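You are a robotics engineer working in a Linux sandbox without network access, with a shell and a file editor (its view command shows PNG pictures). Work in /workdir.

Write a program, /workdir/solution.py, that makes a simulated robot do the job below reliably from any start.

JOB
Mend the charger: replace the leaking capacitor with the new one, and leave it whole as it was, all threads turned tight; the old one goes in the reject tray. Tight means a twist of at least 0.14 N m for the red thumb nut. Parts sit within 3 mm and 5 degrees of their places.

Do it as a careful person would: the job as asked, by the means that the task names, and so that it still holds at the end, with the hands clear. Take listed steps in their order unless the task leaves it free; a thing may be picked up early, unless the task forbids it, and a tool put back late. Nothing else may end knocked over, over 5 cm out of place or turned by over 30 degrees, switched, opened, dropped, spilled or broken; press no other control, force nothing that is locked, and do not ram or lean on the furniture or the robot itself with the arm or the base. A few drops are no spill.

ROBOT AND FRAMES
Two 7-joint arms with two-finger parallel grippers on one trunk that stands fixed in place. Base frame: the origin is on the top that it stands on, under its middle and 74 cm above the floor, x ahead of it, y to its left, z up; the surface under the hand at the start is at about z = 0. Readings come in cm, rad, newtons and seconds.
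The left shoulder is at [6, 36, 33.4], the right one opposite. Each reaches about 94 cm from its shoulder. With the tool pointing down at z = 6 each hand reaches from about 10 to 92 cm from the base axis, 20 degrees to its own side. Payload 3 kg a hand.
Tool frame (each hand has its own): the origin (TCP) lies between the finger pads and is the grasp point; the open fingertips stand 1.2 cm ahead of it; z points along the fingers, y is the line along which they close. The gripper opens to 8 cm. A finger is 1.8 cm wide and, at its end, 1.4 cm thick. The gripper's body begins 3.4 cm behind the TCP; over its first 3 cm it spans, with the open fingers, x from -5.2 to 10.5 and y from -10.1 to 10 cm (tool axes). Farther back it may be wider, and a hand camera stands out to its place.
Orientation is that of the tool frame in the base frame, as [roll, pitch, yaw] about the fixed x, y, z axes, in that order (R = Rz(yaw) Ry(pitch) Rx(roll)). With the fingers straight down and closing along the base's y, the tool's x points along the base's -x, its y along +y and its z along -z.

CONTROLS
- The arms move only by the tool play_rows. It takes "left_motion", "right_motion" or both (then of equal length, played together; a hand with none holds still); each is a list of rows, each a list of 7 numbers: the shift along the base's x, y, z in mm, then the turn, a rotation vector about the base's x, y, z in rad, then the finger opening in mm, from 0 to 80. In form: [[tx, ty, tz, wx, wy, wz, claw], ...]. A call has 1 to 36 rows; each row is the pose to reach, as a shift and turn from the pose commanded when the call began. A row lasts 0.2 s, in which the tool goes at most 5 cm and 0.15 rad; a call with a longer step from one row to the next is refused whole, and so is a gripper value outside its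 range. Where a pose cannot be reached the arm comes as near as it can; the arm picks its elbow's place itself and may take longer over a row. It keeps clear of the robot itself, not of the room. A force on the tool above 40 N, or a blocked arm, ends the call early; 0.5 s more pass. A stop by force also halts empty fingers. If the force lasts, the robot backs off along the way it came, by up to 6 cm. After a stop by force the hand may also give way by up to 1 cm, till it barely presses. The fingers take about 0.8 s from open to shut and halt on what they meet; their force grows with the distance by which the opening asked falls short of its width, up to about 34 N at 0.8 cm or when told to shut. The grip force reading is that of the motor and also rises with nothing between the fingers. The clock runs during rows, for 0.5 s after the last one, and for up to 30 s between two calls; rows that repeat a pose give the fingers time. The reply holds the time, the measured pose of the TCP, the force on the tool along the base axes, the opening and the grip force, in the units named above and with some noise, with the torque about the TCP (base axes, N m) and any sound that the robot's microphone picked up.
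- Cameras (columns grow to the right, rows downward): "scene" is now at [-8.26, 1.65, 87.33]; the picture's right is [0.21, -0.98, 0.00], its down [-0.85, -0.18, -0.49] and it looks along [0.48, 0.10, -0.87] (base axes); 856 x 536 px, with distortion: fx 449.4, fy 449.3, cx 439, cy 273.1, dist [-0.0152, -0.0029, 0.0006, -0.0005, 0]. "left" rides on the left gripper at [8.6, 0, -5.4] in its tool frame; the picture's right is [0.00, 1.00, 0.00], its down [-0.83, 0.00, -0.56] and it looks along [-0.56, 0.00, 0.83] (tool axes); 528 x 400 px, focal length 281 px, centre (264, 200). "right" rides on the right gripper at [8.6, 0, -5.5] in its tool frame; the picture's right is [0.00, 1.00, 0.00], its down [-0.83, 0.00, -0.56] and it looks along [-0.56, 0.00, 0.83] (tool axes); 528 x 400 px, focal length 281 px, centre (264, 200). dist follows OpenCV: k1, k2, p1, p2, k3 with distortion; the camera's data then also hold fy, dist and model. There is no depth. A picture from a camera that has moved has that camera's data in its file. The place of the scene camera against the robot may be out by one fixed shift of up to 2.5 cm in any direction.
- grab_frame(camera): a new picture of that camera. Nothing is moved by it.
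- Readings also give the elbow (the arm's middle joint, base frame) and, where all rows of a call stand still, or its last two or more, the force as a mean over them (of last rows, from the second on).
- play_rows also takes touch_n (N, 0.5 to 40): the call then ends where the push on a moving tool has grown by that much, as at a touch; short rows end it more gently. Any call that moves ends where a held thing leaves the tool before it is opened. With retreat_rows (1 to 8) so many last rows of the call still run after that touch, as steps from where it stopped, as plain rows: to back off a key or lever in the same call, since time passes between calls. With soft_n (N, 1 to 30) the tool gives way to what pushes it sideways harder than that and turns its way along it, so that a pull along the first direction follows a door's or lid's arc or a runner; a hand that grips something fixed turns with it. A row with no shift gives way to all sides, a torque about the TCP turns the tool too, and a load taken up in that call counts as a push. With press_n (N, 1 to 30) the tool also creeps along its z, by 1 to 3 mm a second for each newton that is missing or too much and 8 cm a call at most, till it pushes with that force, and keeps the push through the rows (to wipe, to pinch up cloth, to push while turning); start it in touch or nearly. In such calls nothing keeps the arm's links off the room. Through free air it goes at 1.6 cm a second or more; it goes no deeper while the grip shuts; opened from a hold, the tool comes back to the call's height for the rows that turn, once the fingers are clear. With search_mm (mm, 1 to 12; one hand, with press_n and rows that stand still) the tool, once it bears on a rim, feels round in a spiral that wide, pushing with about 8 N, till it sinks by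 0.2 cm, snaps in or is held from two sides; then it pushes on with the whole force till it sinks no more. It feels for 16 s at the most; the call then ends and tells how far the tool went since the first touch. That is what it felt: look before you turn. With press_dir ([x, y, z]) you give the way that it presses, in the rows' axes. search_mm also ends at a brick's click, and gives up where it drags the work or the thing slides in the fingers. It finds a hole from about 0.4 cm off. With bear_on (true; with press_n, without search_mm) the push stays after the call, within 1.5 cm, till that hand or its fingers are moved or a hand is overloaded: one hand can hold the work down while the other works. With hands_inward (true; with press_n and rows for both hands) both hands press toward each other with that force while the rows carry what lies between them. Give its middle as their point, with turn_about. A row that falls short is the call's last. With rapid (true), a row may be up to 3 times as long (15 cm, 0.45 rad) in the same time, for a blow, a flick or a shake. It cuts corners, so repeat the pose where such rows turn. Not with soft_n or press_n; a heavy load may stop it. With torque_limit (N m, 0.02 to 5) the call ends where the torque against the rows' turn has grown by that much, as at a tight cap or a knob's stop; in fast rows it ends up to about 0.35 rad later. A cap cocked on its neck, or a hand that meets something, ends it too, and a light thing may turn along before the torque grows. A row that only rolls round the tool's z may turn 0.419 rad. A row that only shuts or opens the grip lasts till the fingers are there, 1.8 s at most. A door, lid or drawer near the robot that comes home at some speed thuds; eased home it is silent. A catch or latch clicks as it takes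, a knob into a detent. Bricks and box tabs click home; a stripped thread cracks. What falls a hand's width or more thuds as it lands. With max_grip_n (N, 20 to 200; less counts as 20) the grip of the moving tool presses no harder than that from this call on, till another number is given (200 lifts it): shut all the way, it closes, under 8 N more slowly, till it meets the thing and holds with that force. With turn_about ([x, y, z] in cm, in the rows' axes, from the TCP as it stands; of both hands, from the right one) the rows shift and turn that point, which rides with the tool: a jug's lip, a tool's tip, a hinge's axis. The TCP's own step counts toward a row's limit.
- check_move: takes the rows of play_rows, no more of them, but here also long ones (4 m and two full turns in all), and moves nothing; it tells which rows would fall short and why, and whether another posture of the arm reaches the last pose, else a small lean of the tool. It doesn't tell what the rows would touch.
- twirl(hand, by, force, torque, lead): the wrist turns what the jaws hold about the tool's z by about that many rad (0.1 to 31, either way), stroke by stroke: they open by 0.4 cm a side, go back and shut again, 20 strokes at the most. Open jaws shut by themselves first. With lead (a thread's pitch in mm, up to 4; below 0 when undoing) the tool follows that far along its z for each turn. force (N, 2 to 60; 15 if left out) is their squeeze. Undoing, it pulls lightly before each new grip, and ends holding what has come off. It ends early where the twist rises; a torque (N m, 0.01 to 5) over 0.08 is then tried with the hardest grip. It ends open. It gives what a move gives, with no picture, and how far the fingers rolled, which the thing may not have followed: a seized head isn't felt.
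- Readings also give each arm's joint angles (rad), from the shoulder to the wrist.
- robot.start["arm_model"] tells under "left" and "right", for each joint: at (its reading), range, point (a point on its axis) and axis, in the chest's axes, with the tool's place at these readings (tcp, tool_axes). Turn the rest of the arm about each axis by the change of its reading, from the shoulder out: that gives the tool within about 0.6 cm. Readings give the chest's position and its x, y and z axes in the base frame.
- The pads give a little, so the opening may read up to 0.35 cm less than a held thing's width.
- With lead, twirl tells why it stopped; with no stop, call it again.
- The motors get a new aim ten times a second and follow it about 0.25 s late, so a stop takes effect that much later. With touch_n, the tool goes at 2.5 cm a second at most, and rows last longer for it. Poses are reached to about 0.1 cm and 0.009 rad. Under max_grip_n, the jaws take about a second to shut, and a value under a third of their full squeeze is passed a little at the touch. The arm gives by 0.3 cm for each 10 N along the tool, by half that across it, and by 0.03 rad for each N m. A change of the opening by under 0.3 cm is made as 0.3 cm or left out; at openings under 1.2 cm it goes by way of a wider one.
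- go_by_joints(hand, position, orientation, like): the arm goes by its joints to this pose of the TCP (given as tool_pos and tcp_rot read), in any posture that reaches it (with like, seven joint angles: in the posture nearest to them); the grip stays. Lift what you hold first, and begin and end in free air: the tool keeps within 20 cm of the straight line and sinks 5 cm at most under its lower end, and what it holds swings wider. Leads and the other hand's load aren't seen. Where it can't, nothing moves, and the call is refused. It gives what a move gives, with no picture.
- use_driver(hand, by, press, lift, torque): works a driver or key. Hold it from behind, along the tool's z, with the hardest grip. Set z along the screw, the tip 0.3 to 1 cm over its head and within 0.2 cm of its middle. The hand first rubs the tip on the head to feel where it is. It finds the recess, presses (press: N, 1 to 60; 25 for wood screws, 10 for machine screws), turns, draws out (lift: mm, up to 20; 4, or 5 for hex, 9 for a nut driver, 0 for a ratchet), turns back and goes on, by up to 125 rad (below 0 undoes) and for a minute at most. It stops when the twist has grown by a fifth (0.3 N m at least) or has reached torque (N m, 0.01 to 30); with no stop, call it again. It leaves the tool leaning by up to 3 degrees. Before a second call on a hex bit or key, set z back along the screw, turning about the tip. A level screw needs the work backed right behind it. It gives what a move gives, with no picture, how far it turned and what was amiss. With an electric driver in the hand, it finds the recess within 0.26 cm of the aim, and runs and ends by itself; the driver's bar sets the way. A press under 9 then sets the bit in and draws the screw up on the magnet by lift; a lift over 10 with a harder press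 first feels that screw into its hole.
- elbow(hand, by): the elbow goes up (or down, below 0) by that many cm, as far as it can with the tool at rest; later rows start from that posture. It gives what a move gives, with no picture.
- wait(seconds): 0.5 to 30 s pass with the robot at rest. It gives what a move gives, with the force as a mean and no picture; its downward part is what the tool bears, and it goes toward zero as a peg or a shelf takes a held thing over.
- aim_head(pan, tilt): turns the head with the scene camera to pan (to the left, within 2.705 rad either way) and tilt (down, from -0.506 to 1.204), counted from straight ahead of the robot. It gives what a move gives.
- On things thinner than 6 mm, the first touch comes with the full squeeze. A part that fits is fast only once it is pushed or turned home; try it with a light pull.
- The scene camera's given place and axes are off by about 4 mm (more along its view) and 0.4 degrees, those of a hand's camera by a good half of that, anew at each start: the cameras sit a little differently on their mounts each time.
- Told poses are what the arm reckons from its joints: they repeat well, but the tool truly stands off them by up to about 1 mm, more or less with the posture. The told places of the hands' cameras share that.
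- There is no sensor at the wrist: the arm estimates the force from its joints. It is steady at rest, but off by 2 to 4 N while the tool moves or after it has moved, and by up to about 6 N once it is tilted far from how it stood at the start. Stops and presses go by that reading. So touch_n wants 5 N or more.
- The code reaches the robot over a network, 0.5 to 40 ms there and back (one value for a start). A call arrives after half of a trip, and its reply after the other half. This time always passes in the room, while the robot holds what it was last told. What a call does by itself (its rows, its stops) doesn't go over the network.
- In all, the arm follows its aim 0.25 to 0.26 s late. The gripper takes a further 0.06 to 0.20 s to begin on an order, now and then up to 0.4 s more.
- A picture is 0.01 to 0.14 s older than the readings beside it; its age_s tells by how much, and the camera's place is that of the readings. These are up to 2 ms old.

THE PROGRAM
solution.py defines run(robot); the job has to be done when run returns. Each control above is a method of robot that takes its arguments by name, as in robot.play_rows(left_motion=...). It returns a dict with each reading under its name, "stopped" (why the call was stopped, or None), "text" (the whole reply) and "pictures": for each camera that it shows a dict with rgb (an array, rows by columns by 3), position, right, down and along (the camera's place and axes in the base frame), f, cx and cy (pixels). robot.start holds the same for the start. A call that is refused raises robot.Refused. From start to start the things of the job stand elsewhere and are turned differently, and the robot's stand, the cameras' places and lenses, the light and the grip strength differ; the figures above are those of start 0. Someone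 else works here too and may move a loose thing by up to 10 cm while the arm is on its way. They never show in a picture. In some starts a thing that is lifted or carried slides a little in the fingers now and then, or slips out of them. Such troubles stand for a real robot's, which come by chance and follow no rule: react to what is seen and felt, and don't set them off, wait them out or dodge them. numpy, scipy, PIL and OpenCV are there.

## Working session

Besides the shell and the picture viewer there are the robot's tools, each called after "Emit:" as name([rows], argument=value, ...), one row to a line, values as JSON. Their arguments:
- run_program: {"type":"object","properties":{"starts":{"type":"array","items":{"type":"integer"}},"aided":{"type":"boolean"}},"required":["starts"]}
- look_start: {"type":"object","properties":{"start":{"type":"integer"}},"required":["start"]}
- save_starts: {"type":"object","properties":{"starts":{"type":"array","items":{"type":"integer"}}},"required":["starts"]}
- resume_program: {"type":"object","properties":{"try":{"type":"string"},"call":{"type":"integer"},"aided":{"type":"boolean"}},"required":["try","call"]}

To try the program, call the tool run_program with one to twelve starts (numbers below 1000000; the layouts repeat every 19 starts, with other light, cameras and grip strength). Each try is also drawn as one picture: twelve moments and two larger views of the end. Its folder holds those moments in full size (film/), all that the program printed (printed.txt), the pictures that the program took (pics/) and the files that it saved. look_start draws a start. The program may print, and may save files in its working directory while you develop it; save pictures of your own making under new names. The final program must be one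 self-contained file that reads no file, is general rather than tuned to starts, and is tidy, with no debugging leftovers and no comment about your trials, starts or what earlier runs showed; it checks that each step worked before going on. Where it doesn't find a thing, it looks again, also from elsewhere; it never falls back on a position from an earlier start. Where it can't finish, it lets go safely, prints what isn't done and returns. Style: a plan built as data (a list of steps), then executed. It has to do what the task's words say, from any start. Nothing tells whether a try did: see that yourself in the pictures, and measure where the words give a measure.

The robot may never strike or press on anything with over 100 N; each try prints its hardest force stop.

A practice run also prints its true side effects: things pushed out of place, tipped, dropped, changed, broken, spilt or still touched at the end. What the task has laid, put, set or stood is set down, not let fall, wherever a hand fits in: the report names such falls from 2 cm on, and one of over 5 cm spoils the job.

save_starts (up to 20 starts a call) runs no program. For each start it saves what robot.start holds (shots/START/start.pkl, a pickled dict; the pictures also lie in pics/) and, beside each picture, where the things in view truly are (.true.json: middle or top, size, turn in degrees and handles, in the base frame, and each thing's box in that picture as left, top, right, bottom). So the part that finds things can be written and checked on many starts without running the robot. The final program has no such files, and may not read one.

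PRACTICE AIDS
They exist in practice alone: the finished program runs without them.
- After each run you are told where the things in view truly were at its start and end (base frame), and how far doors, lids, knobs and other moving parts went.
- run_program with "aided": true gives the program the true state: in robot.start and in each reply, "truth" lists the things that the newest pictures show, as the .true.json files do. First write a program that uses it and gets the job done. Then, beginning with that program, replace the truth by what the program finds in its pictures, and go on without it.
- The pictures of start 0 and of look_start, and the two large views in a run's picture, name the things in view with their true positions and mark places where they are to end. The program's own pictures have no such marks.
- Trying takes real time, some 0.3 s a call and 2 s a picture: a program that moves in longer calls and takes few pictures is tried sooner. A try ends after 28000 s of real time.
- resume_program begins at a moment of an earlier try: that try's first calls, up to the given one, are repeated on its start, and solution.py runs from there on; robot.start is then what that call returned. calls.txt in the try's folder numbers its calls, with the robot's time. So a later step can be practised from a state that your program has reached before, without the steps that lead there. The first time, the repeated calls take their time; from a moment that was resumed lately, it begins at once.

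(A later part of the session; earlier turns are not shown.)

```bash
cd /workdir; wc -l src/*.py; cat build.sh
```

```text
  102 src/a_head.py
  265 src/b_arm.py
  217 src/c_view.py
  242 src/d_parts.py
  230 src/e_find.py
  101 src/e_grasp.py
  578 src/f_work.py
   52 src/g_plan.py
 1787 total
#!/bin/bash
# build.sh -> clean solution; build.sh x.py ... -> with dev hook and extra files
cd /workdir
if [ $# = 0 ]; then cat src/*.py > solution.py; else (cat src/*.py dev/hook.py; for f in "$@"; do cat dev/$f; done) > solution.py; fi
python3 -m py_compile solution.py
```

```bash
cd /workdir; cat src/a_head.py src/b_arm.py
```

```text
"""Mend the charger: swap the leaking capacitor for the new one and close it up again.

The right hand does the work. The left hand takes the new capacitor off the bench and passes
it over end first, so that the right hand holds it upright. Everything is found with the hand
cameras, by fitting the outlines of the parts to the pictures.

Lengths are in cm and angles in rad. A pose is a 4 x 4 matrix in the base frame.
"""
import copy
import heapq
import itertools
import math
from collections import namedtuple
from dataclasses import dataclass

import cv2
import numpy as np
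from scipy.ndimage import map_coordinates
from scipy.optimize import least_squares
from scipy.spatial.transform import Rotation


class Trouble(Exception):
    """Something did not work; the step may be tried again."""


class Astray(Trouble):
    """A thing is out of sight or out of reach."""


# ---------------------------------------------------------------- poses

deg = math.radians
UPRIGHT = np.eye(4)
FLIP = np.diag([-1.0, 1.0, -1.0, 1.0])


def shift(x=0.0, y=0.0, z=0.0):
    pose = np.eye(4)
    pose[:3, 3] = x, y, z
    return pose


def turn(x=0.0, y=0.0, z=0.0):
    """The turn by a rotation vector."""
    pose = np.eye(4)
    pose[:3, :3] = Rotation.from_rotvec([x, y, z]).as_matrix()
    return pose


def nudge(step):
    """The pose of a shift (first three numbers) and a turn (last three)."""
    return shift(*step[:3]) @ turn(*step[3:])


def inverse(pose):
    return np.linalg.inv(pose)


def place_of(pose):
    return pose[:3, 3].copy()


def turn_of(pose):
    return Rotation.from_matrix(pose[:3, :3]).as_rotvec()


def yaw_of(pose):
    return math.atan2(pose[1, 0], pose[0, 0])


def tilt_of(pose):
    return math.acos(np.clip(pose[2, 2], -1, 1))


def carry(pose, points):
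    return np.asarray(points, float) @ pose[:3, :3].T + pose[:3, 3]


def level(x, y, z, yaw):
    return shift(x, y, z) @ turn(z=yaw)


def at_height(pose, z):
    return shift(z=z - pose[2, 3]) @ pose


def raised(pose, by):
    return shift(z=by) @ pose


def apart(a, b):
    """Distance and angle between two poses."""
    return np.linalg.norm(a[:3, 3] - b[:3, 3]), np.linalg.norm(turn_of(a @ inverse(b)))


def unit(vector):
    return vector / np.maximum(np.linalg.norm(vector, axis=-1, keepdims=True), 1e-9)


def wrap(angle, period=2 * math.pi):
    return (angle + period / 2) % period - period / 2


# ---------------------------------------------------------------- arms

TRAVEL = 18.0       # height of the tool at which whatever it carries clears the charger
RESTING = 29.0      # height of the tool at rest
NEAREST = 28.5      # how near to its own shoulder a hand works well
FARTHEST = 68.0     # and how far from it
ROLL = 2.15         # how far its last joint may stand from the middle
SQUEEZE = 0.9       # how far under a part's width the fingers are sent to hold it
PLAY = 1.5          # how much wider than a part they stand on the way to it
HUB = (26.0, 2.0)   # a place over which either hand has room to turn and to rise


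class Station:
    """The robot and its newest readings."""

    def __init__(self, robot):
        self.robot, self.readings = robot, robot.start

    def call(self, control, **arguments):
        try:
            reply = getattr(self.robot, control)(**arguments)
        except self.robot.Refused as refusal:
            raise Trouble(f"{control} was refused: {refusal}") from refusal
        self.readings = {**self.readings, **reply}
        return reply


class Arm:
    """One arm with its gripper and its camera."""

    def __init__(self, station, side, travel, berth, front, way_out, stretch):
        model = station.readings["arm_model"][side]
        self.station, self.side = station, side
        self.travel = travel        # the height at which it crosses the bench
        self.berth = berth          # how far its hand keeps from the other arm's shoulder
        self.front = front          # a bearing along which it has room to stretch
        self.way_out = way_out      # the bearings by which it swings to its place of rest
        self.shoulder = np.add(model["point"][0], station.readings["chest position"])
        self.outward = math.copysign(1.0, self.shoulder[1])
        self.rest = self.tucked(way_out[-1], RESTING) @ shift(-stretch)
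        self.roll_middle = np.mean(model["range"][6])
        self.opening = min(8.0, self.gap)
        self.mount = np.zeros(6)    # how the camera truly sits against its told place
        self.white = None           # the mat's colour as this camera sees it
        self.load = None            # the part in the fingers

    def read(self, name):
        return np.array(self.station.readings[f"{self.side}_{name}"], float)

    @property
    def pose(self):
        pose = shift(*self.read("tool_pos"))
        pose[:3, :3] = Rotation.from_euler("xyz", self.read("tcp_rot")).as_matrix()
        return pose

    @property
    def gap(self):
        return float(self.read("finger_gap"))

    def look(self):
        picture = self.station.call("grab_frame", camera=self.side)["pictures"][self.side]
        if self.white is None:
            self.white = mat_colour(picture["rgb"])
        return View(picture, self)

    def reach_to(self, pose):
        """The level line from the shoulder to the wrist of a tool pose."""
        return (carry(pose, [0, 0, -21]) - self.shoulder)[:2]

    def bearing(self, pose):
        return math.atan2(*self.reach_to(pose)[::-1])

    def roll_at(self, pose):
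        """The last joint's angle from its middle, with the tool pointing down at this pose."""
        return wrap(self.bearing(pose) - yaw_of(pose @ FLIP) + self.outward * self.roll_middle)

    def rolled(self, pose, roll):
        """A downward pose, turned so that the last joint stands this far from its middle."""
        return pose @ turn(z=roll - self.roll_at(pose))

    def strain(self, pose):
        """How far a downward pose lies outside the range in which the arm moves freely."""
        own = np.linalg.norm(self.reach_to(pose))
        other = math.dist(pose[:2, 3], self.shoulder[:2] * [1, -1])
        roll = abs(self.roll_at(pose))
        return np.maximum([NEAREST - own, own - FARTHEST, self.berth - other, 10 * (roll - ROLL)], 0).sum()

    def tucked(self, bearing, height):
        """The pose near the shoulder in which the arm points along a bearing."""
        return level(*self.shoulder[:2], height, bearing) @ shift(NEAREST + 7) @ FLIP

    def path(self, goals, stride):
        """Poses for rows through the goals, rolling the way that the wrist has room."""
        start, poses = self.pose, []
        roll = -self.outward * (self.read("joint angles")[6] - self.roll_middle)
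        for goal in goals:
            axis = np.cross(start[:3, 2], goal[:3, 2])
            lean = math.atan2(np.linalg.norm(axis), start[:3, 2] @ goal[:3, 2])
            leaning = unit(axis) * lean
            twist = yaw_of(inverse(turn(*leaning) @ start) @ goal)
            roll += self.bearing(goal) - self.bearing(start)
            twist = wrap(roll + twist) - roll
            roll += twist
            way = place_of(goal) - place_of(start)
            count = math.ceil(max(np.linalg.norm(way) / stride, (lean + abs(twist)) / 0.14, 1))
            for part in np.r_[np.arange(1, count + 1) / count, 1.0]:
                pose = turn(*(leaning * part)) @ start @ turn(z=twist * part)
                pose[:3, 3] = place_of(start) + way * part
                poses.append(pose)
            start = goal
        return poses

    def rows(self, origin, poses):
        """The rows that lead through the poses; their turns count on past half a circle."""
        rows, last = [], np.zeros(3)
        for pose in poses:
            turned = turn_of(pose @ inverse(origin))
            last = min((turned, turned - 2 * math.pi * unit(turned)), key=lambda way: np.linalg.norm(way - last))
            rows.append([float(v) for v in (*10 * (place_of(pose) - place_of(origin)), *last, 10 * self.opening)])
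        return rows

    def play(self, rows, **options):
        reply = self.station.call("play_rows", **{f"{self.side}_motion": rows}, **options)
        if self.has_lost_load():
            raise Trouble(f"the {self.load.name} slipped out of the fingers")
        return reply

    def stand(self, **options):
        """Play rows that stand still."""
        return self.play(self.rows(UPRIGHT, [UPRIGHT] * 2), **options)

    def has_lost_load(self):
        return self.load is not None and self.gap < self.opening + 0.35

    def move(self, *goals, stride=3.5, touch=None):
        """Go through the goals in straight lines. With touch, do so in one call and tell if something was met."""
        origin, options = self.pose, {}
        if touch:
            stride, options = max(stride, apart(origin, goals[-1])[0] / 34), {"touch_n": touch}
        poses = self.path(goals, stride)
        for first in range(0, len(poses), 36):
            batch = poses[first:first + 36]
            reply = self.play(self.rows(origin, batch), **options)
            if reply["stopped"] and touch:
                return True
            if reply["stopped"]:
                raise Trouble(f"the {self.side} hand was stopped: {reply['stopped']}")
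            distance, angle = apart(self.pose, batch[-1])
            if "out of reach" in reply["text"] and (distance > 0.5 or angle > 0.05):
                raise Trouble(f"the {self.side} hand cannot reach {place_of(batch[-1]).round()}")
            origin = batch[-1]
        return False

    def route(self, start, goal, height=None):
        """The way up, across and down to a goal, bending round the arm's own shoulder."""
        height = height or max(self.travel, goal[2, 3])
        ends = [[at_height(pose, height)] if pose[2, 3] < height - 0.5 else [] for pose in (start, goal)]
        line = np.linspace(place_of(start), place_of(goal), 30)[:, :2] - self.shoulder[:2]
        x, y = line[np.linalg.norm(line, axis=1).argmin()]
        bends = []
        if math.hypot(x, y) < min(NEAREST, *np.linalg.norm(line[[0, -1]], axis=1)) - 1:
            first, last = self.bearing(start), self.bearing(goal)
            bearings = np.linspace(first, last, 2 + math.ceil(abs(last - first) / deg(45)))
            bends = [self.tucked(bearing, height) for bearing in bearings[1:-1]]
        return (*ends[0], *bends, *ends[1], goal)

    def open_route(self, goal):
        """A route that the arm can follow to a goal; None if there is none.

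        If need be it goes by way of the hub, and sets out aslant from under the other arm's shoulder.
        """
        start = self.pose
        low, high = np.clip(start[2, 3], TRAVEL, self.travel), max(self.travel, goal[2, 3])
        inward, outward = (shift(*HUB - pose[:2, 3]) @ at_height(pose, z) for pose, z in ((start, low), (goal, high)))
        aslant = shift(*5 * unit(HUB - start[:2, 3]), 4) @ start
        onward = (outward, *self.route(outward, goal))
        for route in (self.route(start, goal), (*self.route(start, inward, low), *onward),
                      (aslant, *self.route(aslant, inward, low), *onward)):
            poses = self.path(route, 3.5)
            picked = np.linspace(0, len(poses) - 1, min(len(poses), 36)).round().astype(int)
            rows = self.rows(start, [poses[i] for i in picked])
            if "fall short" not in self.station.call("check_move", **{f"{self.side}_motion": rows})["text"]:
                return route
        return None

    def can_reach(self, goal):
        return self.open_route(goal) is not None

    def fly(self, goal):
        """Go to a goal over the top of everything, with the elbow up."""
        along, elbow = unit(self.reach_to(self.pose)), self.read("elbow") - self.shoulder
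        if abs(along[0] * elbow[1] - along[1] * elbow[0]) > 8:
            self.station.call("elbow", hand=self.side, by=30)
        self.move(*self.open_route(goal) or self.route(self.pose, goal))

    def go_by_joints(self, pose, bearing, bends):
        """Go to a pose in the arm's plain posture, with its shoulder, elbow and wrist bent about so."""
        shoulder, elbow, wrist = bends
        self.station.call("go_by_joints", hand=self.side, position=place_of(pose).tolist(),
                          orientation=Rotation.from_matrix(pose[:3, :3]).as_euler("xyz").tolist(),
                          like=[-self.outward * bearing, shoulder, 0, elbow, 0, wrist, 0])

    def swing(self, bearings):
        """Turn about the shoulder from bearing to bearing."""
        for bearing in bearings:
            self.go_by_joints(self.tucked(bearing, RESTING), bearing, (-0.6, 2.7, 1.0))

    def untwist(self):
        """Roll the upper arm back if it has rolled over; it has room for that while it stands upright."""
        if abs(self.read("joint angles")[2]) > 1.5:
            pose = level(*self.shoulder[:2], 37, self.front) @ shift(52) @ FLIP
            self.fly(pose)
            self.go_by_joints(pose, self.front, (-0.15, 2.1, 1.15))

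    def is_resting(self):
        return apart(self.pose, self.rest)[0] < 2

    def retire(self):
        """Go to the place of rest, with the hand and the elbow out of the other arm's way."""
        if not self.is_resting():
            self.untwist()
            self.fly(self.tucked(self.way_out[0], RESTING))
            self.swing(self.way_out)
            self.move(self.rest)

    def wake(self):
        """Get ready to move over the bench."""
        if self.is_resting():
            self.move(self.tucked(self.way_out[-1], RESTING))
            self.swing(self.way_out[-2::-1])
        self.untwist()

    def settle(self, goal):
        """Go to a goal nearby and take up what the joints' friction leaves of the move."""
        for _ in range(3):
            self.move(goal, stride=1.5)
            distance, angle = apart(self.pose, goal)
            if distance < 0.07 and angle < 0.008:
                return

    def grip(self, opening):
        """Set the opening and tell the gap that results."""
        self.opening = opening
        self.stand()
        return self.gap

    def twirl(self, by, **options):
        reply = self.station.call("twirl", hand=self.side, by=by, **options)
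        self.opening = self.gap - (SQUEEZE if "still held" in reply["text"] else 0.0)
        return reply

    def wring(self):
        """Turn on with the hardest grip, so far that the fingers slip; tell the twist that this took."""
        def twists(*steps):
            for step in steps:
                self.move(self.pose @ turn(z=step))
                yield self.read("torque")[2]

        opening, idle = self.opening, np.mean([*twists(*[-0.17] * 8, 0.04, 0.04)])
        self.grip(0.0)
        loaded = np.convolve([*twists(*[0.08] * 16)], np.ones(3) / 3, "valid").max()
        self.grip(opening)
        return loaded - idle
```

```bash
cd /workdir; cat src/c_view.py src/d_parts.py
```

```text
# ---------------------------------------------------------------- pictures

# Hue (degrees), saturation and lightness of each material, in log colour ratios against the mat.
COLOURS = {
    "mat": ((-165, -118), (0.14, 0.40), (-1.5, 1.0)),
    "green": ((-165, -115), (0.45, 9.0), (-2.0, 1.0)),
    "red": ((-18, 20), (0.40, 9.0), (-2.5, 1.5)),
    "orange": ((-50, -16), (0.45, 9.0), (-1.8, 1.5)),
    "brown": ((-90, -28), (0.22, 9.0), (-2.5, 0.3)),
    "beige": ((-115, -30), (0.05, 0.35), (-1.8, 1.5)),
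    "steel blue": ((130, 175), (0.15, 0.65), (-2.0, 1.0)),
    "blue": ((95, 148), (0.28, 9.0), (-2.4, 1.0)),
    "grey": ((-180, 180), (0.0, 0.10), (-0.9, 1.0)),
    "white": ((-180, 180), (0.0, 0.22), (0.05, 3.0)),
}
CONTRASTS = {"darker": -1, "lighter": 1}
MAT_TINT = np.array([-0.19, -0.15])


def tints(rgb):
    """Log red and log blue over green, and log brightness."""
    smooth = cv2.GaussianBlur(rgb.astype(np.float32), (0, 0), 1.0) + 4
    return np.log(np.dstack([smooth[..., 0] / smooth[..., 1], smooth[..., 2] / smooth[..., 1],
                             smooth.mean(axis=2)]))


def mat_colour(rgb):
    """The commonest greenish colour in a picture, which serves as the white balance."""
    values = tints(rgb).reshape(-1, 3)
    values = values[(values[:, 0] + values[:, 1] < -0.18) & (values[:, 2] > 3.2)]
    centre = np.median(values, axis=0)
    for radius in (0.15, 0.08, 0.05):
        centre = np.median(values[np.linalg.norm(values[:, :2] - centre[:2], axis=1) < radius], axis=0)
    return centre


def hull_of(pixels):
    return cv2.convexHull(pixels.astype(np.float32), returnPoints=False)[:, 0]


class View:
    """A picture of a hand camera, with the pose that it was taken from."""

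    def __init__(self, picture, arm):
        self.arm, self.tool, self.gap = arm, arm.pose, arm.gap
        self.rgb = picture["rgb"]
        self.smooth = cv2.GaussianBlur(self.rgb.astype(np.float32), (0, 0), 0.7)
        self.focal, self.centre = picture["f"], np.array([picture["cx"], picture["cy"]]) - 0.5
        self.told = shift(*picture["position"])
        axes = np.array([picture[name] for name in ("right", "down", "along")]).T
        self.told[:3, :3] = Rotation.from_matrix(axes).as_matrix()
        self.masks = {}
        self.hidden = self.cover([carry(self.tool, finger) for finger in fingers(self.gap)])

    def ignoring(self, solids, margin=7):
        """This view without the pixels that some solids cover."""
        view = copy.copy(self)
        grown = cv2.dilate(self.cover(solids).view(np.uint8), np.ones((2 * margin + 1,) * 2, np.uint8))
        view.hidden = self.hidden | (grown > 0)
        return view

    @property
    def camera(self):
        return self.told @ nudge(self.arm.mount)

    def project(self, points, camera=None):
        """Pixels of points in the base frame; those behind the camera land far outside."""
        local = carry(inverse(self.camera if camera is None else camera), points)
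        return self.centre + self.focal * local[..., :2] / np.maximum(local[..., 2:], 0.01)

    def at_level(self, pixel, z):
        """The point at height z that a pixel shows."""
        camera = self.camera
        ray = camera[:3, :3] @ np.r_[(pixel - self.centre) / self.focal, 1.0]
        return place_of(camera) + ray * (z - camera[2, 3]) / min(ray[2], -1e-3)

    def cover(self, solids):
        """The mask of the pixels that these convex solids cover."""
        mask = np.zeros(self.rgb.shape[:2], np.uint8)
        for corners in solids:
            pixels = np.clip(self.project(corners), -5000, 5000)
            cv2.fillConvexPoly(mask, (8 * pixels[hull_of(pixels)]).round().astype(np.int32), 1, shift=3)
        return mask > 0

    def mask(self, colour):
        """The pixels of a material."""
        if not self.masks:
            tint = tints(self.rgb) - self.arm.white
            red, blue = tint[..., 0] + MAT_TINT[0], tint[..., 1] + MAT_TINT[1]
            values = np.degrees(np.arctan2(blue, red)), np.hypot(red, blue), tint[..., 2]
            for name, ranges in COLOURS.items():
                self.masks[name] = np.all([(low <= value) & (value <= high)
                                           for value, (low, high) in zip(values, ranges)], axis=0)
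        return self.masks[colour]

    def read(self, mask, pixels, beyond=False):
        """A mask's values at the pixels."""
        return map_coordinates(mask.view(np.uint8), [pixels[..., 1], pixels[..., 0]], order=0,
                               cval=beyond) > 0

    def bare_mat(self):
        """The pixels that lie well within a wide stretch of mat."""
        mask = cv2.erode((self.mask("mat") & ~self.hidden).view(np.uint8), np.ones((5, 5), np.uint8))
        _, labels, stats, _ = cv2.connectedComponentsWithStats(mask)
        return (mask > 0) & (stats[labels, cv2.CC_STAT_AREA] > 2500)

    def edges(self, pixels, normals, inside, outside, reach):
        """How far along each normal the one material gives way to the other; NaN where it does not."""
        steps = np.arange(-reach - 3, reach + 3.1, 0.5)
        line = pixels[:, None] + steps[None, :, None] * normals[:, None]
        colour = cv2.remap(self.smooth, line.astype(np.float32), None, cv2.INTER_CUBIC)
        slope = np.linalg.norm(np.gradient(colour, 0.5, axis=1), axis=2)
        if inside == "any":
            fits = slope[:, 6:-6] > 2
        elif inside in CONTRASTS:
            fits = CONTRASTS[inside] * (colour[:, 3:-9, 0] - colour[:, 9:-3, 0]) > 8
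        else:
            within = self.read(self.mask(inside), line)
            beyond = self.read(self.mask(outside), line) if outside else ~within
            fits = (within[:, :-12] | within[:, 2:-10]) & (beyond[:, 12:] | beyond[:, 10:-2])
        fits &= ~self.read(self.hidden, line[:, 8:-4], beyond=True)
        before, peak, after = slope[:, 5:-7], slope[:, 6:-6], slope[:, 7:-5]
        merit = peak * fits * (peak >= before) * (peak > after) / (1 + (steps[6:-6] / reach) ** 2)
        best = np.arange(len(pixels)), merit.argmax(axis=1)
        bend = np.minimum(before[best] + after[best] - 2 * peak[best], -1e-6)
        offset = steps[6:-6][best[1]] + 0.25 * (before[best] - after[best]) / bend
        return np.where(merit[best] > 1.0, offset, np.nan)


# ---------------------------------------------------------------- fitting outlines

Patch = namedtuple("Patch", "corners colour around", defaults=(None, None))


def outline(view, patches, pose):
    """For each patch, points on its visible outline (part frame), their pixels and outward normals.

    Patches are convex and listed from the bottom up. A flat one shows only from above, or from
    below if it lies under the part's foot.
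    """
    eye = carry(inverse(pose), place_of(view.camera))
    shown = [patch for patch in patches if np.ptp(patch.corners[:, 2]) > 0 or eye[2] / patch.corners[0, 2] > 1]
    if eye[2] < 0:
        shown.reverse()
    rims = []
    for patch in shown:
        pixels = np.clip(view.project(carry(pose, patch.corners)), -5000, 5000)
        order = hull_of(pixels)
        rims.append((patch.corners[np.r_[order, order[0]]], pixels[np.r_[order, order[0]]]))
    for index, (patch, (corners, rim)) in enumerate(zip(shown, rims)):
        sides = np.diff(rim, axis=0)
        run = np.r_[0, np.cumsum(np.linalg.norm(sides, axis=1))]
        along = np.interp(np.arange(1.0, run[-1], 3.0), run, np.arange(len(run)))
        side, part = along.astype(int), (along % 1)[:, None]
        points = corners[side] * (1 - part) + corners[side + 1] * part
        pixels = view.project(carry(pose, points))
        normals = unit(sides[side] @ [[0, -1], [1, 0]])
        keep = ~view.read(view.hidden, pixels + normals, beyond=True)
        for other, (_, cover) in enumerate(rims):
            if other > index or (other < index and shown[other].colour == patch.colour):
                edge = np.diff(cover, axis=0) @ [[0, -1], [1, 0]]
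                probe = pixels + 2 * normals
                keep &= (probe @ edge.T > (cover[:-1] * edge).sum(axis=1)).any(axis=1)
        if patch.colour and keep.any():
            yield patch, points[keep], pixels[keep], normals[keep]


Fit = namedtuple("Fit", "pose support merit mount", defaults=(0.0, 0.0, None))


def fit(patches, pose, views, slack, frame=None, mount_slack=(0,) * 6, reaches=(10, 5, 3, 2)):
    """Move a part so that its outlines meet the edges in the views.

    slack holds how far it may plausibly shift and turn along the axes of the frame (its own, if
    none is given), mount_slack the same for the camera on its mount. The support is the share of
    the outline that was found in place; the merit also grows with that outline's length.
    """
    frame = pose if frame is None else frame
    scale = np.r_[slack, mount_slack].astype(float)
    free = scale > 0
    arm = views[0].arm
    mount = arm.mount

    def unpack(values):
        step = np.zeros(12)
        step[free] = values * scale[free]
        return frame @ nudge(step[:6]) @ inverse(frame) @ pose, mount + step[6:]

    def misses(values, matches):
        moved, sitting = unpack(values)
        return np.concatenate([
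            ((view.project(carry(moved, points), view.told @ nudge(sitting)) - edge) * normals).sum(axis=1)
            for view, points, edge, normals in matches])

    values, support = np.zeros(free.sum()), 0.0
    for reach in reaches:
        moved, arm.mount = unpack(values)
        matches, total = [], 0
        for view in views:
            for patch, points, pixels, normals in outline(view, patches, moved):
                offsets = view.edges(pixels, normals, patch.colour, patch.around, reach)
                good = np.isfinite(offsets)
                total += len(points)
                matches.append((view, points[good], (pixels + offsets[:, None] * normals)[good], normals[good]))
        arm.mount = mount
        if sum(len(match[1]) for match in matches) < 8:
            return Fit(pose)

        def cost(values):
            miss = misses(values, matches)
            return np.r_[miss / np.sqrt(1 + (4 * miss / reach) ** 2) / 1.5, values]
        values = least_squares(cost, values, max_nfev=12, xtol=1e-4).x
        support = (np.abs(misses(values, matches)) < 1.2).sum() / total
    moved, sitting = unpack(values)
    return Fit(moved, support, (support - 0.25) * total, sitting)


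# ---------------------------------------------------------------- the parts

def box(x, y, z):
    """The corners of a box with these ranges; a single number is a half width."""
    ranges = [(-span, span) if np.isscalar(span) else span for span in (x, y, z)]
    return np.unique(np.array(list(itertools.product(*ranges)), float), axis=0)


def drum(radius, *heights, x=0.0):
    """The corners of an upright cylinder, or with one height of a disc."""
    angles = np.linspace(0, 2 * math.pi, 40, endpoint=False)
    return np.array([(x + radius * math.cos(a), radius * math.sin(a), z) for z in heights for a in angles])


def fingers(gap):
    """The solids of both fingers in the tool frame."""
    half = gap / 2
    tip = box(1.0, (half + 0.3, half + 1.7), (-1.6, 1.3))
    link = np.vstack([box(1.1, (half + 0.6, half + 2.0), (-0.5, -0.5)),
                      box(1.8, (half + 2.0, half + 6.5), (-4.5, -4.5))])
    return [solid * [1, side, 1] for solid in (tip, link) for side in (-1, 1)]


def lattice(xs, ys, *zs):
    return list(itertools.product(xs, ys, zs))


# Points on the hand in the tool frame: the undersides of its body, motor and camera, and its wrist.
HAND_BODY = np.array(
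    lattice((-2.1, -1.0, 0, 1.0, 2.1), np.linspace(-10.2, 10.2, 19), -3.2)
    + lattice((-5.3, -4.3, -3.3), (-1.7, -0.8, 0, 0.8, 1.7), -4.3)
    + lattice(np.linspace(7.4, 11.4, 5), (-1.5, -0.7, 0, 0.7, 1.5), -4.7)
    + lattice((-2.1, 2.1), np.linspace(-9, 9, 7), -9.0)
    + list(drum(4.5, -14.0, -21.0)[::4]))
# Points on the side of the motor, which is underneath when the hand leans; no stud fits between them.
HAND_FLANK = np.array(
    lattice((-2.1,), np.linspace(-10.2, 10.2, 13), -5.2, -7.2)
    + lattice((-5.3,), (-1.7, 0, 1.7), -6.2, -8.1)
    + [point for point in drum(4.5, -10.5, -12.5, -16.0)[::2] if point[0] < -2])


def hand_points(tool, opening):
    """Points on the whole hand at a tool pose, with the fingers."""
    tips = [lattice((-0.9, 0, 0.9), (-opening / 2 - out, opening / 2 + out), z)
            for out, z in ((0.0, 1.2), (0.7, 1.2), (1.4, 1.2), (2.6, -1.0), (3.9, -2.2))]
    return carry(tool, np.vstack([HAND_BODY, *tips, *[HAND_FLANK] * int(tool[2, 0] > 0.3)]))


# A part's frame has its origin in the middle of its foot, z up and x along its length. The
# charger's lies on the bench under the socket, with x along the line of the studs.
STUD, STUD_TOP, SOCKET_TOP = 5.8, 11.3, 2.45


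# A place where the fingers can take a part, their gap on it, and whether they close along its length.
Pinch = namedtuple("Pinch", "spot width lengthwise", defaults=(False,))


@dataclass(eq=False)
class Kind:
    """The shape of a part and how it is handled."""

    patches: list
    mark: tuple             # the colour by which it is spotted, and the patch that has it
    period: float           # the turn about z after which it looks the same; 0 if any will do
    rests: list             # the poses in which it can lie on the bench, the one for parking it first
    pinches: tuple = ()     # the first is the one for taking it off and fitting it
    is_round: bool = False  # whether it is a cylinder, with its length along z
    upturned: tuple = ()    # the pinches of a flat part that lies upside down, the one at its end first

    @property
    def grip(self):
        return self.pinches[0].spot[2]

    @property
    def width(self):
        return self.pinches[0].width


def on_its_side(radius, length):
    return shift(z=radius) @ turn(y=deg(90)) @ shift(z=-length / 2)


def upside_down(height):
    return shift(z=height) @ turn(x=math.pi)


def pads(z):
    return [Patch(drum(0.9, z, x=x), "beige", "green") for x in (-STUD, STUD)]


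def round_pinches(width, heights, foot, top):
    """The pinches of a cylinder: across it at these heights, and from end to end."""
    return *(Pinch((0, 0, z), width) for z in heights), Pinch((0, 0, (foot + top) / 2), top - foot, True)


NUT = Kind(
    [Patch(drum(0.26, -0.02), "darker"), Patch(drum(0.7, -0.01), "any"), Patch(drum(0.71, 0, 0.45), "red"),
     Patch(drum(1.08, 0.45, 1.36), "red"), Patch(drum(0.26, 1.37), "darker")],
    ("red", 3), 0, [UPRIGHT, on_its_side(1.0, 1.36), shift(z=0.6) @ turn(y=deg(57)), upside_down(1.36)],
    round_pinches(2.1, (1.75, 0.9), 0, 1.36), is_round=True)
GUARD = Kind(
    [Patch(box(7.4, sides, (0, 1.6)), "steel blue") for sides in ((-2.74, -2.54), (2.54, 2.74))]
    + [Patch(box(7.4, 2.74, (1.45, 1.6)), "steel blue")],
    ("steel blue", 2), math.pi, [UPRIGHT, upside_down(1.6)],
    tuple(Pinch((x, 0, 1.65), 5.45) for x in (0, -2.5, 2.5, -5, 5)),
    upturned=tuple(Pinch((x, 0, 0.8), 5.45) for x in (5.5, 0, -5.5)))
SLEEVE = Kind(
    [Patch(drum(0.75, 0, 3.2), "beige"), Patch(drum(0.285, 3.21), "darker")],
    ("beige", 0), 0, [UPRIGHT, on_its_side(0.75, 3.2)],
    round_pinches(1.43, (2.2, 3.3, 0.5), 0, 3.2), is_round=True)
SLEEVE_IN_SHADE = [SLEEVE.patches[0]._replace(colour="any"), SLEEVE.patches[1]]
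BOARD = Kind(
    [*pads(-0.01), Patch(box(7.19, 2.39, (0, 0.16)), "green"), *pads(0.17),
     Patch(box((-3.79, -2.97), 1.32, (0.16, 1.16)), "red"), Patch(box(2.04, 1.49, (0.16, 2.41)), "darker")],
    ("green", 2), 2 * math.pi,
    [UPRIGHT, *(shift(z=2.22) @ turn(x=deg(roll)) for roll in (111, -111)), upside_down(2.41)],
    (Pinch((0, 0, 1.8), 2.95), Pinch((0, 0, 2.8), 4.08, True)),
    upturned=tuple(Pinch((x, 0, 0.1), 4.75) for x in (5.0, 0, -5.0)))
BLADES = [Patch(box(0.4, (y - 0.06, y + 0.06), (-0.7, 0)), "lighter") for y in (-0.6, 0.6)]
BLADE_TIPS = [Patch(box(0.44, (y - 0.07, y + 0.07), (-0.7, -0.69)), "lighter") for y in (-0.6, 0.6)]
BLADE_END = BLADE_TIPS + [Patch(drum(1.45, 0.5, 3.95)), Patch(drum(1.43, 0, 0.1), "any")]
BARREL = [Patch(drum(1.445, 0, 3.92), "any")]
CAPACITOR_RESTS = [on_its_side(1.5, 4.0), UPRIGHT, upside_down(3.95)]
CAPACITOR_PINCHES = round_pinches(2.87, (3.6, 2.0, 0.7), -0.7, 3.92)
NEW_CAPACITOR = Kind(
    BLADES + [Patch(drum(1.46, 0, 3.92), "blue"), Patch(drum(1.0, 3.93), "lighter")],
    ("blue", 2), math.pi, CAPACITOR_RESTS, CAPACITOR_PINCHES, is_round=True)
OLD_CAPACITOR = Kind(
    [Patch(drum(1.45, 0, 3.95), "brown")],
    ("brown", 0), 0, CAPACITOR_RESTS, CAPACITOR_PINCHES, is_round=True)
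TRAY = Kind([Patch(box(5.5, 4.5, (0, 2.8)), "orange", "mat")], ("orange", 0), math.pi, [UPRIGHT])
CHARGER = Kind(
    [Patch(box(8.45, (-10.14, 3.72), (0, 1.48)), "grey", "mat"),
     Patch(box(1.5, 1.5, (SOCKET_TOP, SOCKET_TOP)), "lighter"),
     Patch(box((-7.6, -5.4), (-9.2, -5.8), (1.5, 3.2))),
     Patch(box(2.4, (-9.9, -5.1), (2.5, 6.0))),
     Patch(box(3.9, (-8.7, -6.3), (1.5, 7.17))),
     Patch(box(2.47, (-8.31, -6.64), (7.18, 7.18)), "lighter")]
    + [Patch(drum(0.45, 1.5, 6.7, x=x)) for x in (-STUD, STUD)]
    + [Patch(drum(0.25, 6.7, STUD_TOP, x=x)) for x in (-STUD, STUD)],
    ("white", 5), 2 * math.pi, [UPRIGHT])

SKEW = deg(35)      # the hand's turn from the line of the studs that clears them at the socket
ASKANCE = deg(15)   # its turn at a stud that keeps it clear of the left arm's foot

# What the charger is made of, from the bottom up, and where each part sits on it.
# A part that looks the same all round counts as turned the way that the hand takes it.
STACK = {
    "old capacitor": (OLD_CAPACITOR, level(0, 0, SOCKET_TOP, -SKEW)),
    "new capacitor": (NEW_CAPACITOR, shift(z=SOCKET_TOP)),
    "board": (BOARD, shift(z=6.7)),
    "first sleeve": (SLEEVE, level(-STUD, 0, 6.86, 0)),
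    "second sleeve": (SLEEVE, level(STUD, 0, 6.86, ASKANCE)),
    "guard": (GUARD, shift(z=8.6)),
    "first nut": (NUT, level(-STUD, 0, 10.23, 0)),
    "second nut": (NUT, level(STUD, 0, 10.23, ASKANCE)),
}


def solids_of(kind, pose):
    return [carry(pose, patch.corners) for patch in kind.patches]


def middle_of(kind, pose):
    corners = np.vstack(solids_of(kind, pose))
    return (corners.min(axis=0) + corners.max(axis=0)) / 2


def lowest(kind, pose):
    return np.vstack(solids_of(kind, pose))[:, 2].min()


def length_of(kind):
    """The height of a part's top above its foot."""
    return max(patch.corners[:, 2].max() for patch in kind.patches)


def radius_of(kind):
    """How far a part that stands upright reaches out from its middle."""
    corners = np.vstack(solids_of(kind, UPRIGHT)) - middle_of(kind, UPRIGHT)
    return np.linalg.norm(corners[:, :2], axis=1).max()


def is_lying(pose):
    return abs(pose[2, 2]) < 0.7


def heading_of(kind, pose):
    """The direction on the bench in which a part's length lies, or its x if it stands on end."""
    x, y, _ = pose[:3, 2 if kind.is_round and abs(pose[2, 2]) < 0.97 else 0]
    return math.atan2(y, x)


class Part:
    """A thing of the job and what is known of where it is.

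    It rides on a carrier (the charger or an arm) or else lies on the bench. offset is its pose on
    the carrier or on the bench, and None while that is not known.
    """

    def __init__(self, name, kind, seat=None):
        self.name, self.kind, self.seat = name, kind, seat
        self.carrier, self.offset = None, None
        self.parking = None     # the pose on the bench that is kept free for it
        self.last_seen = None   # its pose when it was last lost from sight or from the fingers
        self.missed = []        # the tool poses that have failed to take it, or to put it down
        self.refusals = 0       # how often no grasp was found for it

    @property
    def pose(self):
        return self.offset if self.carrier is None else self.carrier.pose @ self.offset

    @property
    def solids(self):
        return solids_of(self.kind, self.pose)

    @property
    def middle(self):
        return middle_of(self.kind, self.pose)

    @property
    def is_loose(self):
        """Whether it lies by itself at a known place."""
        return self.carrier is None and self.offset is not None

    def misgiving(self, tool):
        """The cost of a tool pose for being like those that have failed."""
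        return 10 * sum(np.less(apart(tool, missed), (1.5, 0.3)).all() for missed in self.missed)

    def lose(self):
        self.last_seen, self.carrier, self.offset = self.pose, None, None

    def is_found_at(self, pose):
        """Note a new pose; a guard, which looks the same from both ends, is taken to have turned little."""
        turned = self.last_seen is not None and abs(wrap(yaw_of(pose) - yaw_of(self.last_seen))) > math.pi / 2
        self.offset = pose @ turn(z=math.pi) if turned and self.kind is GUARD else pose

    def rides_on(self, carrier, pose):
        self.carrier = carrier
        self.offset = pose if carrier is None else inverse(carrier.pose) @ pose
```

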